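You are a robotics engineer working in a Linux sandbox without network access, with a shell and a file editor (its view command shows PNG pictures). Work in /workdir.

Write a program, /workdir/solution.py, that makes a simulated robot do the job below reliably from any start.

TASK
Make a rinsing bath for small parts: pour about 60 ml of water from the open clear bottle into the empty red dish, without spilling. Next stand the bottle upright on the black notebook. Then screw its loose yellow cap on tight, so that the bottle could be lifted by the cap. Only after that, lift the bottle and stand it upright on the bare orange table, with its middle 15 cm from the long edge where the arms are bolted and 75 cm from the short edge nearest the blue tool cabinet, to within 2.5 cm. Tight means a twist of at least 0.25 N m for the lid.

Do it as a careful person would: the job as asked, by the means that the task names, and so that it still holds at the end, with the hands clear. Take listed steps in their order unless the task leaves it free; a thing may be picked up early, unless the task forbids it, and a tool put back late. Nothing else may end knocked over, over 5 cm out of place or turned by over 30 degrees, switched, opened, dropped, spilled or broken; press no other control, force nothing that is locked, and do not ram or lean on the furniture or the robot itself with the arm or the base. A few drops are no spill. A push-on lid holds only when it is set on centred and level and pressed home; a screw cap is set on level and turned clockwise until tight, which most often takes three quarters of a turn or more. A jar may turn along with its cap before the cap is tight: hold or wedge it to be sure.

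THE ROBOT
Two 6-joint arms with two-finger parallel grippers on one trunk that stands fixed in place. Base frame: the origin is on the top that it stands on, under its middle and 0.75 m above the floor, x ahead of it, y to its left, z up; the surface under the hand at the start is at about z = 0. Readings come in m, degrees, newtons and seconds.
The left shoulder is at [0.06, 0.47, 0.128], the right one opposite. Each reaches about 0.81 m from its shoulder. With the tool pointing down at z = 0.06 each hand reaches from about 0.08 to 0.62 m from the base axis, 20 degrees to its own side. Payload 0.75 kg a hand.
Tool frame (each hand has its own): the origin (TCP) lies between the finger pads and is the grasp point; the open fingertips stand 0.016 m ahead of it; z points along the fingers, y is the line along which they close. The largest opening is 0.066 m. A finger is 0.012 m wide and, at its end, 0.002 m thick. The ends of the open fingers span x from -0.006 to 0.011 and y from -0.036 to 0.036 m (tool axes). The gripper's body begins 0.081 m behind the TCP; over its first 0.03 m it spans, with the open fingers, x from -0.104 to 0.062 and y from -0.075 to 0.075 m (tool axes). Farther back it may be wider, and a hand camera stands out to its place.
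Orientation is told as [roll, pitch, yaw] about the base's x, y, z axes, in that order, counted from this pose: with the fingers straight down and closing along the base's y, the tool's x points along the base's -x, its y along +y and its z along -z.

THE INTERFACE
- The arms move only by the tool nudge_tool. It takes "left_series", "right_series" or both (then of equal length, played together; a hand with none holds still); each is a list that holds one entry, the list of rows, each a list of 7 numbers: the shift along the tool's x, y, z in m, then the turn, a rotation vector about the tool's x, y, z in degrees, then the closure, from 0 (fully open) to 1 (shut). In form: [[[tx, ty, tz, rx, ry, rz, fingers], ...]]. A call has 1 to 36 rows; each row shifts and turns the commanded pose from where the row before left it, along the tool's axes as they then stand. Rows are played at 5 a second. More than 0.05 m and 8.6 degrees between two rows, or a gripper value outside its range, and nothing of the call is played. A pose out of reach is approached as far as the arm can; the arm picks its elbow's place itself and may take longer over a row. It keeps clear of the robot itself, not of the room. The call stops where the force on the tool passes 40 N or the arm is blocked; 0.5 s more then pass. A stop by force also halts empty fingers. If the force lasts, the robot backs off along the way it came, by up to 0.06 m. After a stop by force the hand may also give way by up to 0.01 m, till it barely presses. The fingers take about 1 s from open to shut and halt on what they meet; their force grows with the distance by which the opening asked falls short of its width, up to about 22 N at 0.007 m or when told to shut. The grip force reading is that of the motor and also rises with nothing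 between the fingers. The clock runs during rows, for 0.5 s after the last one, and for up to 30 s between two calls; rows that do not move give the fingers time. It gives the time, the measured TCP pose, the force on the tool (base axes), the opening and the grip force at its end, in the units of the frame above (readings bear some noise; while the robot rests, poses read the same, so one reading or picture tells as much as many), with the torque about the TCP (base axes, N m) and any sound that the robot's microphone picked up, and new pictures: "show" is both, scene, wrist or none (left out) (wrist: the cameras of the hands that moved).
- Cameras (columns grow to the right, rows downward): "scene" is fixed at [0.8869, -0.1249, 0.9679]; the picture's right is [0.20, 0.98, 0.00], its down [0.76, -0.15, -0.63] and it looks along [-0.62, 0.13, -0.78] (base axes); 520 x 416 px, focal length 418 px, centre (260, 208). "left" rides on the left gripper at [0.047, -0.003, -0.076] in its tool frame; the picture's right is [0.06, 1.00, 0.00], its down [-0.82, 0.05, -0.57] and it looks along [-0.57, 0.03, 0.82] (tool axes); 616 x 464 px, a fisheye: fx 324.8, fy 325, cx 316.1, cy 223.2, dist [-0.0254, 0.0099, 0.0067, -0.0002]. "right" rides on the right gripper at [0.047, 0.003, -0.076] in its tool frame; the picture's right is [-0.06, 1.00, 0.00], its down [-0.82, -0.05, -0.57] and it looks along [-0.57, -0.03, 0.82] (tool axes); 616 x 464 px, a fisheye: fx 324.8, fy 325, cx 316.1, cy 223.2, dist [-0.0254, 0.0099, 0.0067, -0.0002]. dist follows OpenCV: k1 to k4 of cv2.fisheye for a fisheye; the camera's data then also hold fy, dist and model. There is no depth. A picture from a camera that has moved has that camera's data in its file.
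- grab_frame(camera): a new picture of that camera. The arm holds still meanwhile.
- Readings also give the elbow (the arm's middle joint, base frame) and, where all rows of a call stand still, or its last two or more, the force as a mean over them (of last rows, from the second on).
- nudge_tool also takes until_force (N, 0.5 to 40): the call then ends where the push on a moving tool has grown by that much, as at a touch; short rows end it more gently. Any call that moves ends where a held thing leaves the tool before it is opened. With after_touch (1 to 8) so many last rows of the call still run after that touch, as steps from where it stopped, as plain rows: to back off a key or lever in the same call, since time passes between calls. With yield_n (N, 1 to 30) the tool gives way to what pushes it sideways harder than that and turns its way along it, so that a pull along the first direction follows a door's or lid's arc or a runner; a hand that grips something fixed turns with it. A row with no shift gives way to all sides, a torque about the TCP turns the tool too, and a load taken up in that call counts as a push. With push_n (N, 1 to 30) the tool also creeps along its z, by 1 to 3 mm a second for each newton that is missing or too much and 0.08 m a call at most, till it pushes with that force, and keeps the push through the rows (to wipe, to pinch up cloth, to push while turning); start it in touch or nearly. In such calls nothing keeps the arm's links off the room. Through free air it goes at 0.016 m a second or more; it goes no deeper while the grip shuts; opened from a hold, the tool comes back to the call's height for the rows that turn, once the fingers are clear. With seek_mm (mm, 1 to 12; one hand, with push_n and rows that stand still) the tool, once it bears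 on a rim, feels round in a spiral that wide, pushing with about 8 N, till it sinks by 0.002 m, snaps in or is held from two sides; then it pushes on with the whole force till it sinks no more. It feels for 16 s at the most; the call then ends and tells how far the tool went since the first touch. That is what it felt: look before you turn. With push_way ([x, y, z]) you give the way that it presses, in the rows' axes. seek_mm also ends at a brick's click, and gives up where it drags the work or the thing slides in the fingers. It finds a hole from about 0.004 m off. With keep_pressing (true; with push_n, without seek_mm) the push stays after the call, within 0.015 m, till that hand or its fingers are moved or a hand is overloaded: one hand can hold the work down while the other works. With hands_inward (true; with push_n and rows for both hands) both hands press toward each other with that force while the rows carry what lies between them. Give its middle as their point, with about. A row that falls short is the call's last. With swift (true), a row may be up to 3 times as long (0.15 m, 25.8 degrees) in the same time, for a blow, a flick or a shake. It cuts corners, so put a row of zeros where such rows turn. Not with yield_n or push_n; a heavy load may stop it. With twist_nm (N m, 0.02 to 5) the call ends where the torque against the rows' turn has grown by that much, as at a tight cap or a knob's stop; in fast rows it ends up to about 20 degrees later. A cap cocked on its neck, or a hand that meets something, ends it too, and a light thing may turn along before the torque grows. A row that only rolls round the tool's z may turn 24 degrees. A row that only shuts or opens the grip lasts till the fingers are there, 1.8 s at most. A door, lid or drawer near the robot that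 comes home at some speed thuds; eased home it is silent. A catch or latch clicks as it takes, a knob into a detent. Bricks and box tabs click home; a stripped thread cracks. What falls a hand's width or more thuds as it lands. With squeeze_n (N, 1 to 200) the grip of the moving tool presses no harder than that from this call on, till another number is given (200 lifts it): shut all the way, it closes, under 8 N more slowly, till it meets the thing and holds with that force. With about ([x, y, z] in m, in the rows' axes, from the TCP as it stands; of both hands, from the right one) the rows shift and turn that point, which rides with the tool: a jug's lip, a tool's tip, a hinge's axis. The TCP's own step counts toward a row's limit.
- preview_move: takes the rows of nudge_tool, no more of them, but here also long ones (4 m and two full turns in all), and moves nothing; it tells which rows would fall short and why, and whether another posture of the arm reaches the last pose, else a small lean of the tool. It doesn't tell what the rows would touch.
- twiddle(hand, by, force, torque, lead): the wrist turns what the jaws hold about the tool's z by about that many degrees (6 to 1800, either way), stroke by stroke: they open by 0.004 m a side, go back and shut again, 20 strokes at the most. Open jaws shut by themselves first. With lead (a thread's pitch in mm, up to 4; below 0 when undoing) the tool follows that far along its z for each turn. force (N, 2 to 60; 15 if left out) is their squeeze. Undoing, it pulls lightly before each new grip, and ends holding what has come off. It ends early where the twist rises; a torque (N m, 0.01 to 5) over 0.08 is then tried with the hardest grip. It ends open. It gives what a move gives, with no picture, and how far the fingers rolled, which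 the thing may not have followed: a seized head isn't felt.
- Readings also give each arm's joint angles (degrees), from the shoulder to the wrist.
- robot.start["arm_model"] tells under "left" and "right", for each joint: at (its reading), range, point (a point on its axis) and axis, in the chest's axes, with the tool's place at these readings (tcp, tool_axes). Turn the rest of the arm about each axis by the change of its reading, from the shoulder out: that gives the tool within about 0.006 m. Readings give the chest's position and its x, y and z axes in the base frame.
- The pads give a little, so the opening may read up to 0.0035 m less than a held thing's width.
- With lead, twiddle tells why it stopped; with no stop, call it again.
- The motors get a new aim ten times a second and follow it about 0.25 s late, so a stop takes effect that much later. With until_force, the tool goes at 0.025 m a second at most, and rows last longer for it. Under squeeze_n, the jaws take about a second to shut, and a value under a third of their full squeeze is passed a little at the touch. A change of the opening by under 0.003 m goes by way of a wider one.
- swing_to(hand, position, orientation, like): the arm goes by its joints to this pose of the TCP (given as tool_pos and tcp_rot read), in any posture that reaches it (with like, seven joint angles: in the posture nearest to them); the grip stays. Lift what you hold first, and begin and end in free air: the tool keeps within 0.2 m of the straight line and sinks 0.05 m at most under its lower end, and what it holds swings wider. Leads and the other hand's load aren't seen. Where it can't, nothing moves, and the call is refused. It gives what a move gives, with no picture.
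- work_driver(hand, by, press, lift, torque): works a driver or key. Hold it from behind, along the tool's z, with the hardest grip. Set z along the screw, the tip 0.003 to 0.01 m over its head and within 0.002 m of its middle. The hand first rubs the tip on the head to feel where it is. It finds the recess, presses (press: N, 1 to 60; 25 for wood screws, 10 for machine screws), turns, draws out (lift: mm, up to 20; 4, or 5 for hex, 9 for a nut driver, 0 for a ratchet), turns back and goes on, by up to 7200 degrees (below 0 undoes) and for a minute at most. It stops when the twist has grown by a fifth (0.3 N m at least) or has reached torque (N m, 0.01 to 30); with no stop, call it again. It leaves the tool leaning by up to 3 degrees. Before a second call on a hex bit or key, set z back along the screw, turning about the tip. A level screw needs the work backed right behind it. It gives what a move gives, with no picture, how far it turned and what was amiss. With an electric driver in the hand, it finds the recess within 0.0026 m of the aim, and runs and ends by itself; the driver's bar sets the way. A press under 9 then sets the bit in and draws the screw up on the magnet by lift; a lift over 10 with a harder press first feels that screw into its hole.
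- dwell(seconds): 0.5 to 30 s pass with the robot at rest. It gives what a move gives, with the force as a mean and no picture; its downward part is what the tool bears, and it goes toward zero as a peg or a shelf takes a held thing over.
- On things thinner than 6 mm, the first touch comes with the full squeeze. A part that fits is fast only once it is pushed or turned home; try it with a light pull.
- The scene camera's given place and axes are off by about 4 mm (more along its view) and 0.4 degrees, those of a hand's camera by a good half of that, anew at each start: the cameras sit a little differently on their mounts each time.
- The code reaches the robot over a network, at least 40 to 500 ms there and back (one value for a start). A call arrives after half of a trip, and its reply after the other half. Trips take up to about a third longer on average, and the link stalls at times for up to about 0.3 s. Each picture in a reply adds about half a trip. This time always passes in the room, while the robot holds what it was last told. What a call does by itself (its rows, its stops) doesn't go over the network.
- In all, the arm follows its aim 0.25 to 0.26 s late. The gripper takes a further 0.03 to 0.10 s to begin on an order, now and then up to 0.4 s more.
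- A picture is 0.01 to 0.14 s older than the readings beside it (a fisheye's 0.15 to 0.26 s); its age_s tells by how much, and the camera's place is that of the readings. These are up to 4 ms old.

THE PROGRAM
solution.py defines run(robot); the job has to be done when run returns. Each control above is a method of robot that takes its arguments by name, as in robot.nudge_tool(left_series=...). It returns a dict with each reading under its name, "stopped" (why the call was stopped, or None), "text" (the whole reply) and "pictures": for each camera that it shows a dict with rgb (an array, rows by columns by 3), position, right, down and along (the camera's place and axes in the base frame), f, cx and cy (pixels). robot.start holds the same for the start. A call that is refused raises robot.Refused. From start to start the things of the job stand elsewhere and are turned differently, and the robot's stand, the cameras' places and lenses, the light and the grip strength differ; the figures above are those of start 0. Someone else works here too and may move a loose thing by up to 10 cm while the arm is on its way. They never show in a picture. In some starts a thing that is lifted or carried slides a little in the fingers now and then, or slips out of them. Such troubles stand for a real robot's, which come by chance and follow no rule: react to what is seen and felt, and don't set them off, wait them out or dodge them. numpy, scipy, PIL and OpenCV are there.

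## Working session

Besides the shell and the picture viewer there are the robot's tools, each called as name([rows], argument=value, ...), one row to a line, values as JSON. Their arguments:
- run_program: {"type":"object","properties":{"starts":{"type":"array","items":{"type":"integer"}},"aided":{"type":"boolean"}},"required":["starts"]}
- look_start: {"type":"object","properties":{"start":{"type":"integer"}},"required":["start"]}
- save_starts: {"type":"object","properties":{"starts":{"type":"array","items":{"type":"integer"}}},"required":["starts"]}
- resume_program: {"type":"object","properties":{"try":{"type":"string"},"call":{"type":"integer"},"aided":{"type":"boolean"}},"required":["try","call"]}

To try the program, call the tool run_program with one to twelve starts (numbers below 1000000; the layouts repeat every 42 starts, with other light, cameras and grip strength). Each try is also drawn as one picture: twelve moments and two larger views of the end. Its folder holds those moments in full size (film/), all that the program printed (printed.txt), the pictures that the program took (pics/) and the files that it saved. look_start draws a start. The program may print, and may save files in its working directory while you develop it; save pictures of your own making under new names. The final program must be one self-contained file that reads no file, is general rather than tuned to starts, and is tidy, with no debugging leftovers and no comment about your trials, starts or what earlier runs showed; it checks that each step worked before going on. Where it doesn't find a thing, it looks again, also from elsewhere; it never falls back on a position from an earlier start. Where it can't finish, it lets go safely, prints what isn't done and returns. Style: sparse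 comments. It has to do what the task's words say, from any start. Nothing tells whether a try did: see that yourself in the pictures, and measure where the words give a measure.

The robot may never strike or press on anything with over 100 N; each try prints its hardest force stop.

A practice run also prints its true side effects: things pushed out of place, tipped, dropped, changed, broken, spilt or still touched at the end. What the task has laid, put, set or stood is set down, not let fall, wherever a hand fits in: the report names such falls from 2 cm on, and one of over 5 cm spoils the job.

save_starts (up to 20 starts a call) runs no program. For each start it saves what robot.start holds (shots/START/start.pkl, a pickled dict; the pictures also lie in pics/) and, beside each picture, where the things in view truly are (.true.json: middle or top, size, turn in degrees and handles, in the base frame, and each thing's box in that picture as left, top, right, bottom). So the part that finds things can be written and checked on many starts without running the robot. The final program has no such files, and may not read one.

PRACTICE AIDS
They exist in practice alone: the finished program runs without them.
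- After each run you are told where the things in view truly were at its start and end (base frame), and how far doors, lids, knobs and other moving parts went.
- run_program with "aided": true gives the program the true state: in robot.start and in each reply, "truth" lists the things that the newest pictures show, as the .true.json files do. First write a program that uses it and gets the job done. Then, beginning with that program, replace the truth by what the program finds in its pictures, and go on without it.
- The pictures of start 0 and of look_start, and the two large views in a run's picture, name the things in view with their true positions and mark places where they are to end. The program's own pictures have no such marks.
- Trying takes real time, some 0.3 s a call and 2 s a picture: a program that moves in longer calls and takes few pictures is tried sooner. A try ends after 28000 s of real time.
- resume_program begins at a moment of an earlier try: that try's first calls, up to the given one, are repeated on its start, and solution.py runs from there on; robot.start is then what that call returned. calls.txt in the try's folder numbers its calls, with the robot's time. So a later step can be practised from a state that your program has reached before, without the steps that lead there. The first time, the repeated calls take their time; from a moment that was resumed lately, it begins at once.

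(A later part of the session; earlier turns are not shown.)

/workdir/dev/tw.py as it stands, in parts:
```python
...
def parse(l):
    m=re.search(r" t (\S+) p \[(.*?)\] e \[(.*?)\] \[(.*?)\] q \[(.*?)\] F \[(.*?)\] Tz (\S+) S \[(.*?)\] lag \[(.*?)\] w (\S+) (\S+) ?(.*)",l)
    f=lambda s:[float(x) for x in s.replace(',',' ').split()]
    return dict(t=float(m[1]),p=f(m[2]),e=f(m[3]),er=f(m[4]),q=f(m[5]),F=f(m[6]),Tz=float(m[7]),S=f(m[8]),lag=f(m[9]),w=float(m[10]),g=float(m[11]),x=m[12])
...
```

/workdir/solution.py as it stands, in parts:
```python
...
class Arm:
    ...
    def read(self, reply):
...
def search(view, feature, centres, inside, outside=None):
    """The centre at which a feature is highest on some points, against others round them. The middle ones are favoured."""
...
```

```bash
cd /workdir && sed -n 880,1310p solution.py
```

```text
        for down, distance in ((50, 0.22), (44, 0.24), (38, 0.26), (36, 0.28), (36, 0.31), (36, 0.35), (36, 0.4)):
            heading = -np.degrees(np.arccos(np.clip((dish[0] - LANE) / distance, -0.8, 0.8)))
            R = tool_axes(heading, down)
            q = eye.solve(dish - way(heading) * distance + UP * 0.58 * distance - R @ eye.mount[0], R, eye.home)
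            if eye.margin(q) > 4:
                break
        self.move_eye(q)

    def gauge(self, near):
        """The dish's middle as the left hand sees it, and the water in it."""
        view = self.eye.look()
        rim = find_dish(view, near, 0.06, 0.03)
        if rim is None:
            raise Failed('the dish is not to be seen from the left hand')
        return rim[:3], water_in(view, rim)

    # ---- the bottle

    def swing(self, p, R, swing=3.0):
        """Carry the bottle to a pose, keeping it away from the arm's own shoulder."""
        arm = self.arm
        p0, R0 = arm.aim
        middle = arm.outside((p0 + p) / 2, 0.22 if norm(p - p0) > 0.1 else 0)
        arm.follow(arm.line([(middle, R0 @ turn(turn_of(R0.T @ R) / 2)), (p, R)], 0.015, swing))

    def see_hold(self):
        """Look how the bottle sits in the fingers. False if it has slid too far to be tilted."""
        arm = self.arm
        if arm.width < 0.045:
            raise Failed('the bottle has slipped out of the fingers')
        self.hold = self.label.hold(arm.look(), arm.p, arm.R) or (SHOULDER_HEIGHT, 0.0, self.hold[2])
        height, depth, pitch = self.hold
        return height < GRIP_HEIGHT + 0.018 and depth < 0.01 and abs(pitch - GRIP_PITCH) < 18

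    def upright(self, foot):
        """The tool's pose with the held bottle upright on a point."""
        height, depth, pitch = self.hold
        heading = bearing(self.arm.pose(self.arm.sideways(foot + UP * height, pitch))[1][:, 2])
        return foot + UP * height - way(heading) * depth, tool_axes(heading, pitch)

    def find_bottle(self):
        """Middle of the bottle's foot."""
        name = 'cap' if self.capped else 'bottle'
        neck = self.locate(name)
        height = RING_HEIGHT + 0.004 * self.capped + (BOOK_TOP - 0.003 * self.capped) * self.on_notebook(neck, 0)
        if abs(neck[2] - height) > 0.008:
            neck[2] = height
            neck = self.locate(name)
        return neck - UP * RING_HEIGHT

    def take_bottle(self):
        arm, foot = self.arm, self.find_bottle()
        find = find_cap_side if self.capped else find_ring_side
        grasp = arm.sideways(foot + UP * GRIP_HEIGHT, GRIP_PITCH)
        R = arm.pose(grasp)[1]
        heading = bearing(R[:, 2])
        arm.follow(arm.arc(arm.solve(foot - way(heading) * 0.1 + UP * 0.29, tool_axes(heading, 30), grasp)))
        for back in (0.08, 0.0):
            arm.go(foot - way(heading) * back + UP * (RING_HEIGHT + 0.006 * self.capped - R[2] @ arm.mount[0]), R, 0.015)
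            arm.settle()
            neck = find(arm.look(), foot + UP * RING_HEIGHT)
            if neck is None:
                raise Failed('the bottle is not where it was seen')
            foot = foot + flat(neck - foot)
        arm.go(foot + UP * 0.15, step=0.008)
        arm.settle()
        arm.go(foot + UP * GRIP_HEIGHT, step=0.006)
        arm.settle(1, 0.003)
        arm.grip(1)
        if not 0.055 < arm.width < 0.0645:
            raise Failed('the fingers did not close on the bottle')
        self.held, self.taken_from, self.hold = 'bottle', foot, (GRIP_HEIGHT, 0.0, GRIP_PITCH)
        self.label = Label(arm.look(), arm.p, arm.R, self.hold)
        for lift, step in ((0.03, 0.005), (CARRY_HEIGHT, 0.01)):
            arm.go(foot + UP * (self.hold[0] + lift), step=step)
            if not self.see_hold() or self.hold[0] > GRIP_HEIGHT + 0.012:
                raise Failed('the bottle has slid in the fingers')

    def raise_bottle(self):
        arm = self.arm
        heading = bearing(arm.aim[1][:, 1]) - 90
        self.swing(flat(arm.aim[0]) + UP * (self.hold[0] + CARRY_HEIGHT), tool_axes(heading, self.hold[2]))
        self.see_hold()

    def bring_bottle(self, foot):
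        self.swing(*self.upright(flat(foot) + UP * CARRY_HEIGHT))
        self.see_hold()
        self.arm.go(*self.upright(foot + UP * 0.04), step=0.01, swing=3)
        self.arm.settle()

    def stand_bottle(self, foot):
        arm = self.arm
        self.see_hold()
        arm.go(*self.upright(foot + UP * 0.02), step=0.006, swing=2)
        if not arm.touch_down(0.1):
            raise Failed('the bottle met nothing to stand on')
        arm.go(arm.aim[0] + UP * 0.004)
        self.places['cap' if self.capped else 'bottle'] = foot + UP * RING_HEIGHT
        self.let_go()

    def let_go(self):
        """Open the hand, and take it up and away from what stands between or under its fingers."""
        arm = self.arm
        if arm.closure:
            arm.grip(0)
        self.held = None
        p, R = arm.aim
        if R[2, 2] > -0.95 and p[2] < RING_HEIGHT:
            heading = bearing(R[:, 2])
            arm.go(p - R[:, 2] * 0.06, step=0.008)
            arm.go(flat(p) - way(heading) * 0.09 + UP * TRAVEL_HEIGHT, tool_axes(heading, 35))
        elif p[2] < 0.15:
            arm.go(p + UP * 0.03, step=0.008)
            arm.follow(arm.arc(arm.facing(flat(p) + UP * 0.17), arm.facing(flat(p) + UP * TRAVEL_HEIGHT)))
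        elif p[2] < TRAVEL_HEIGHT - 0.02:
            arm.go(flat(p) + UP * (TRAVEL_HEIGHT - 0.015), step=0.01)

    # ---- pouring

    def tilt(self, *tilts, swing=3.0):
        """Tilt the bottle with its mouth over the dish and its foot clear of the table."""
        dish, (height, depth, pitch) = self.places['dish'][:3], self.hold
        heading = bearing(dish - self.arm.shoulder) + 75
        spot = flat(dish) - way(heading) * (BOTTLE_HEIGHT - height + 0.015)
        for tilt in tilts:
            z = 0.098 + depth + height * max(np.cos(np.radians(tilt)) - 0.2, 0) * 1.25
            self.swing(spot + UP * z, tool_axes(heading, pitch + tilt), swing)

    def pour(self):
        arm = self.arm
        self.sight('notebook', 'dish')
        self.take_bottle()
        self.tilt(15, 45)
        self.check_place('dish', fit_dish)
        self.tilt(66)
        arm.settle()
        self.watch(self.places['dish'][:3])
        first, volume = self.gauge(self.places['dish'][:3])
        tilt, before = 78.0, self.hold
        while volume < VOLUME - 4:
            if not self.see_hold():
                raise Failed('the bottle has slid in the fingers')
            if tilt > 105:
                raise Failed('no water comes')
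            if np.all(np.abs(np.subtract(self.hold, before)) < [0.005, 0.005, 5]):
                self.hold = before
            else:
                tilt, before = min(tilt, 78.0), self.hold
            self.tilt(tilt, swing=2)
            arm.wait(float(np.clip((VOLUME - volume) / 8, 0.5, 3)))
            self.tilt(tilt - 7, swing=2)
            arm.wait(4)
            earlier, (middle, volume) = volume, self.gauge(first)
            if norm(middle - first) > 0.015:
                raise Failed('the dish has moved')
            # The same dip again would give half as much as the last, and each degree more some 14 ml.
            tilt += np.clip((0.85 * (VOLUME - volume) - 0.5 * (volume - earlier)) / 14, 0.1, 1.5)
        self.raise_bottle()

    # ---- the notebook

    def spot_on_notebook(self):
        """A point well inside its cover, as far from the rover and as easy to reach as may be."""
        book = self.places['notebook']
        spots = placed(book, grid([0, 0, 0], [0.012, 0.032, 0], 0.004))
        crowded = np.maximum(spots[:, 1] - self.goal[1] + 0.07, 0)
        radius = norm((spots - self.arm.shoulder)[:, :2])
        far = np.maximum(radius - 0.42, 0) + 3 * np.maximum(radius - 0.45, 0)
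        edge = np.maximum(0.044 - (BOOK_HALF - np.abs((spots - book[:3]) @ Rz(book[5]))[:, :2]).min(1), 0)
        return spots[np.argmin(crowded + far + 2 * edge + 0.3 * norm(spots - book[:3]))]

    def on_notebook(self, foot, margin):
        book = self.places['notebook']
        return np.all(np.abs((foot - book[:3]) @ Rz(book[5]))[:2] < BOOK_HALF - margin)

    def stands_on_notebook(self, margin):
        self.locate('notebook')
        return self.on_notebook(self.find_bottle(), margin)

    def stand_on_notebook(self):
        if not self.held:
            self.sight('notebook')
            self.take_bottle()
        self.move_eye(self.eye.home)
        self.bring_bottle(self.spot_on_notebook())
        self.check_place('notebook', fit_book)
        self.stand_bottle(self.spot_on_notebook())
        self.move_eye(self.eye.home)
        if not self.stands_on_notebook(0.025):
            raise Failed('the bottle is not well on the notebook')

    # ---- the cap

    def take_cap(self):
        arm = self.arm
        cap = self.locate('cap')
        arm.follow(arm.arc(*(arm.facing(arm.outside(cap, 0.185) + UP * z) for z in (0.25, 0.15, 0.07))))
        arm.settle(1, 0.004)
        cap = find_cap(arm.look(), cap, 0.03, range(3))
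        if cap is None:
            raise Failed('the cap is not where it was seen')
        cap = self.pinpoint(fit_cap, cap, (70, -70, 0), by_size=True)
        arm.descend(cap + UP * (FINGERTIP + 0.011))
        cap = self.centre_on_cap(cap)
        arm.grip(0.38)
        if not arm.touch_down(0.025, 0.001):
            raise Failed('the fingers did not meet the table')
        self.fingertip = arm.p[2] - cap[2]
        arm.descend(cap + UP * (self.fingertip + 0.006))
        cap = self.centre_on_cap(cap)
        arm.creep_to(cap[2] + self.fingertip + 0.0016)
        arm.grip(1)
        if not 0.027 < arm.width < 0.034:
            raise Failed('the fingers did not close on the cap')
        self.held, self.taken_from, self.cap_in_hand = 'cap', cap, (cap - arm.p) @ arm.R
        self.see_cap()
        arm.go(arm.aim[0] + UP * 0.03, step=0.008)
        if self.see_cap() > 0.002 or abs(self.cap_in_hand[0]) > 0.004:
            raise Failed('the cap has slid in the fingers')
        arm.follow(arm.arc(arm.facing(cap + UP * 0.17), arm.facing(flat(cap) + UP * TRAVEL_HEIGHT)))

    def centre_on_cap(self, cap):
        arm = self.arm
        for _ in range(3):
            cap = fit_cap(arm.look(), cap)
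            if cap is None:
                raise Failed('the cap is not where it was seen')
            if norm(flat(cap - arm.p)) < 0.001:
                break
            arm.steer(cap)
        return cap

    def held_cap(self):
        return self.arm.p + self.arm.R @ self.cap_in_hand

    def see_cap(self, on_neck=False):
        """Look how the cap sits in the fingers. Gives how far it has slid since the last look."""
        arm, before = self.arm, self.held_cap()
        if arm.width < 0.027:
            raise Failed('the cap has slipped out of the fingers')
        seen = fit_cap_top(arm.look(), before, arm.R.T[1:], 0.45) if on_neck else fit_cap(arm.look(), before, reach=14)
        if seen is None:
            raise Failed('the cap is not to be seen in the fingers')
        self.cap_in_hand = (seen - arm.p) @ arm.R
        return norm(seen - before)

    def put_cap_on(self):
        arm, ring = self.arm, self.places['bottle']
        arm.follow(arm.arc(arm.facing(arm.over(ring, ring[2] + 0.09), roll=80)))
        arm.settle(1, 0.004)
        slid = self.see_cap()
        for attempt in range(4):
            ring = find_ring(self.look(), ring, 0.03)
            if ring is None:
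                raise Failed('the bottle is not where it was seen')
            arm.go(ring + UP * (0.045 + self.cap_in_hand[2]), step=0.01)
            ring = self.pinpoint(fit_ring, ring, (80, -40, -160), by_size=False)
            self.places['bottle'][:2] = ring[:2]
            if max(slid, self.see_cap()) > 0.0015 or attempt:
                self.level_cap(ring)
            if self.seat_cap(ring) and self.run_cap_down():
                return
            arm.go(arm.over(arm.aim[0], ring[2] + 0.085), step=0.008)
            self.see_cap()
        raise Failed('the cap does not go on')

    def level_cap(self, ring):
        """Press the cap on the neck's rim, off its middle, which sets it level in the fingers."""
        arm = self.arm
        arm.descend(ring + UP * (RIM_ABOVE_RING + 0.007) + arm.R @ ([0, 0.006, 0] - self.cap_in_hand))
        if arm.touch_down(0.015, 0.0015):
            arm.press(15)
        arm.ease()
        arm.go(ring + UP * (0.045 + self.cap_in_hand[2]), step=0.008)
        self.see_cap()

    def seat_cap(self, ring):
        arm = self.arm
        arm.descend(ring + UP * (RIM_ABOVE_RING + 0.006) - arm.R @ self.cap_in_hand)
        seen = fit_ring(self.look(), ring, (0, 1), 5)
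        ring = ring if seen is None else seen
        arm.steer(ring - arm.R @ self.cap_in_hand)
        return self.feel_for_neck(ring) and arm.touch_down(0.012, 0.0015)

    def feel_for_neck(self, ring):
        """Lower the cap lightly, rolling it to and fro so that it can slide on the rim, until it drops over the neck."""
        arm, tries = self.arm, 0
        give = (arm.levers()[:, 2] ** 2 / STIFFNESS).sum()
        for i in range(40):
            miss = ring - self.held_cap()
            if -miss[2] < RIM_ABOVE_RING - 0.0045 + 0.0003 * min(tries, 5):
                return True
            bearing_down = (arm.p - arm.aim[0])[2] > 5 * give
            tries += bearing_down
            arm.coax(miss + way(tries // 4 * 137) * min(tries // 4, 3) * 0.0005)
            goal = arm.solve(arm.aim[0] - UP * 0.001 * (not bearing_down), arm.aim[1])
            arm.follow([np.r_[goal[:5], -160 + 4 * (-1) ** i]])
        return False

    def run_cap_down(self):
        """Turn the seated cap by most of a turn. False, with the cap turned back, if the thread did not draw it down."""
        arm = self.arm
        arm.press(14)
        self.see_cap(on_neck=True)
        seated = self.places['cap'] = self.held_cap()
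        self.held, self.capped = None, True
        for angle in (-60, 45, 150):
            arm.follow(arm.roll(angle, 5))
            arm.press(14)
        self.see_cap(on_neck=True)
        self.places['cap'] = self.held_cap()
        if (seated - self.held_cap())[2] < 0.0012:
            arm.follow(arm.roll(-172, 5))
            self.held, self.capped = 'cap', False
        arm.ease()
        if self.capped:
            arm.grip(0)
        return self.capped

    def centre_over_cap(self, roll):
        arm, cap = self.arm, self.places['cap']
        arm.trim[:] = 0
        arm.go(flat(arm.aim[0]) + UP * max(arm.aim[0][2], cap[2] + 0.065), step=0.008)
        arm.follow(arm.arc(arm.facing(cap + UP * 0.065, roll=roll), swing=8))
        for half in (0.027, 0.003, 0.003):
            cap = find_cap(arm.look(), cap, half)
            if cap is None:
                raise Failed('the cap is not to be seen on the bottle')
            self.places['cap'] = cap
            if half > 0.01:
                arm.descend(cap + UP * (CAP_HEIGHT + self.fingertip + 0.008))
            elif norm(flat(cap - arm.p)) < 0.001:
                break
            arm.steer(cap)

    def twist_home(self, roll):
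        """Turn the cap with the fingertips pressed on its top, which also holds the bottle on the notebook. Gives the twist."""
        arm, twists = self.arm, []
        self.centre_over_cap(roll)
        arm.grip(0.64)
        if not arm.touch_down(0.022):
            raise Failed('the fingers did not meet the cap')
        while np.sum(np.array(twists) > SNUG) < 4 and arm.goal[5] < 130:
            angle = 12 if not twists else 7 if twists[-1] > SNUG else 20
            if not (arm.press(PRESS) and arm.play(arm.roll(arm.goal[5] + angle, 3))):
                break
            twists.append(arm.twist)
        arm.ease()
        arm.go(arm.aim[0] + UP * 0.02, step=0.004)
        arm.grip(0)
        return max(np.convolve(twists + [0], [0.5, 0.5]))

    def tighten(self):
        for roll, margin in zip((-18, 20, -55, -18, 60, -100), np.linspace(0.07, 0.04, 6)):
            twist = self.twist_home(roll)
            if twist > TIGHT + margin:
                self.places['cap'][2] = BOOK_TOP + RING_HEIGHT
                return
        raise Failed('the cap is not tight')

    def close(self):
        if self.troubled and not self.stands_on_notebook(0.012):
            self.stand_on_notebook()
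        if not self.capped:
            self.take_cap()
            self.put_cap_on()
        self.tighten()

    def carry(self):
        self.take_bottle()
        self.bring_bottle(self.goal - self.overshoot)
        self.stand_bottle(self.goal - self.overshoot)
        miss = flat(self.find_bottle() - self.goal)
        if norm(miss) > 0.012:
            self.overshoot += miss * min(0.7, 0.012 / norm(miss))
            raise Failed('the bottle is not at its place')

    # ---- after a mishap

    def recover(self):
        """Put back what the hand still holds, and take both hands clear."""
        arm, self.troubled = self.arm, True
        if self.held:
            arm.grip(1)
        if self.held == 'bottle' and arm.width > 0.045:
            if norm(flat(arm.aim[0] - self.taken_from)) > 0.02:
                self.raise_bottle()
                self.move_eye(self.eye.home)
                self.bring_bottle(self.taken_from)
            self.stand_bottle(self.taken_from)
        elif self.held == 'cap' and arm.width > 0.02:
            cap = self.places['cap'] = self.taken_from
            if norm(flat(arm.aim[0] - cap)) > 0.02:
                arm.go(arm.over(arm.aim[0], TRAVEL_HEIGHT), step=0.01)
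                arm.follow(arm.arc(*(arm.facing(cap + UP * z) for z in (TRAVEL_HEIGHT, 0.17))))
            arm.follow(arm.arc(arm.facing(cap + UP * (self.cap_in_hand[2] + 0.015)), step=0.01))
            arm.touch_down(0.04, 0.001)
        self.let_go()
        self.move_eye(self.eye.home)

    def set_down(self):
        """Last resort: lower what the hand holds straight down and let go of it."""
        if self.held and self.arm.width > 0.02:
            self.arm.touch_down(0.35)
        self.let_go()


def run(robot):
    job = Job(robot)
    steps = [('look over the table', job.survey),
             ('pour the water into the dish', job.pour),
             ('stand the bottle on the notebook', job.stand_on_notebook),
             ('screw the cap on tight', job.close),
             ('stand the bottle at its place on the table', job.carry)]
    troubles = []
    while steps and len(troubles) < 8:
        try:
            if troubles:
                job.recover()
            steps[0][1]()
            steps, troubles = steps[1:], []
        except (Failed, robot.Refused) as trouble:
            troubles.append(trouble)
    if not steps:
        job.arm.play(job.arm.arc(job.arm.home))
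        return
    for release in (job.recover, job.set_down):
        with suppress(Failed, robot.Refused):
            release()
    print(f"Not done: {'; '.join(what for what, _ in steps)} ({troubles[-1]}).")
```

```bash
cd /workdir && python - <<'E'
import ast,re,collections
s=open('solution.py').read()
t=ast.parse(s)
names=collections.Counter(re.findall(r'[A-Za-z_]\w*',s))
for n in ast.walk(t):
    if isinstance(n,(ast.FunctionDef,ast.ClassDef)) and names[n.name]<2: print('unused def',n.name)
    if isinstance(n,ast.Name) and isinstance(n.ctx,ast.Store) and names[n.id]<2: print('unused',n.id)
    if isinstance(n,ast.Attribute) and isinstance(n.ctx,ast.Store) and names[n.attr]<2: print('unused attr',n.attr)
print([l for l in s.splitlines() if re.search(r'truth|pickle|open\(|note\(|#D|#R|print\(',l)])
print(max(map(len,s.splitlines())))
E
cp solution.py dev/final_v1.py; ls; ls runs 2>/dev/null | tail -3
```

```text
unused def run
unused CAP_RADIUS
['    print(f"Not done: {\'; \'.join(what for what, _ in steps)} ({troubles[-1]}).")']
130
dev
pics
runs
shots
solution.py
src
start0
state.pkl
043_start5
043_start7
tmp
```

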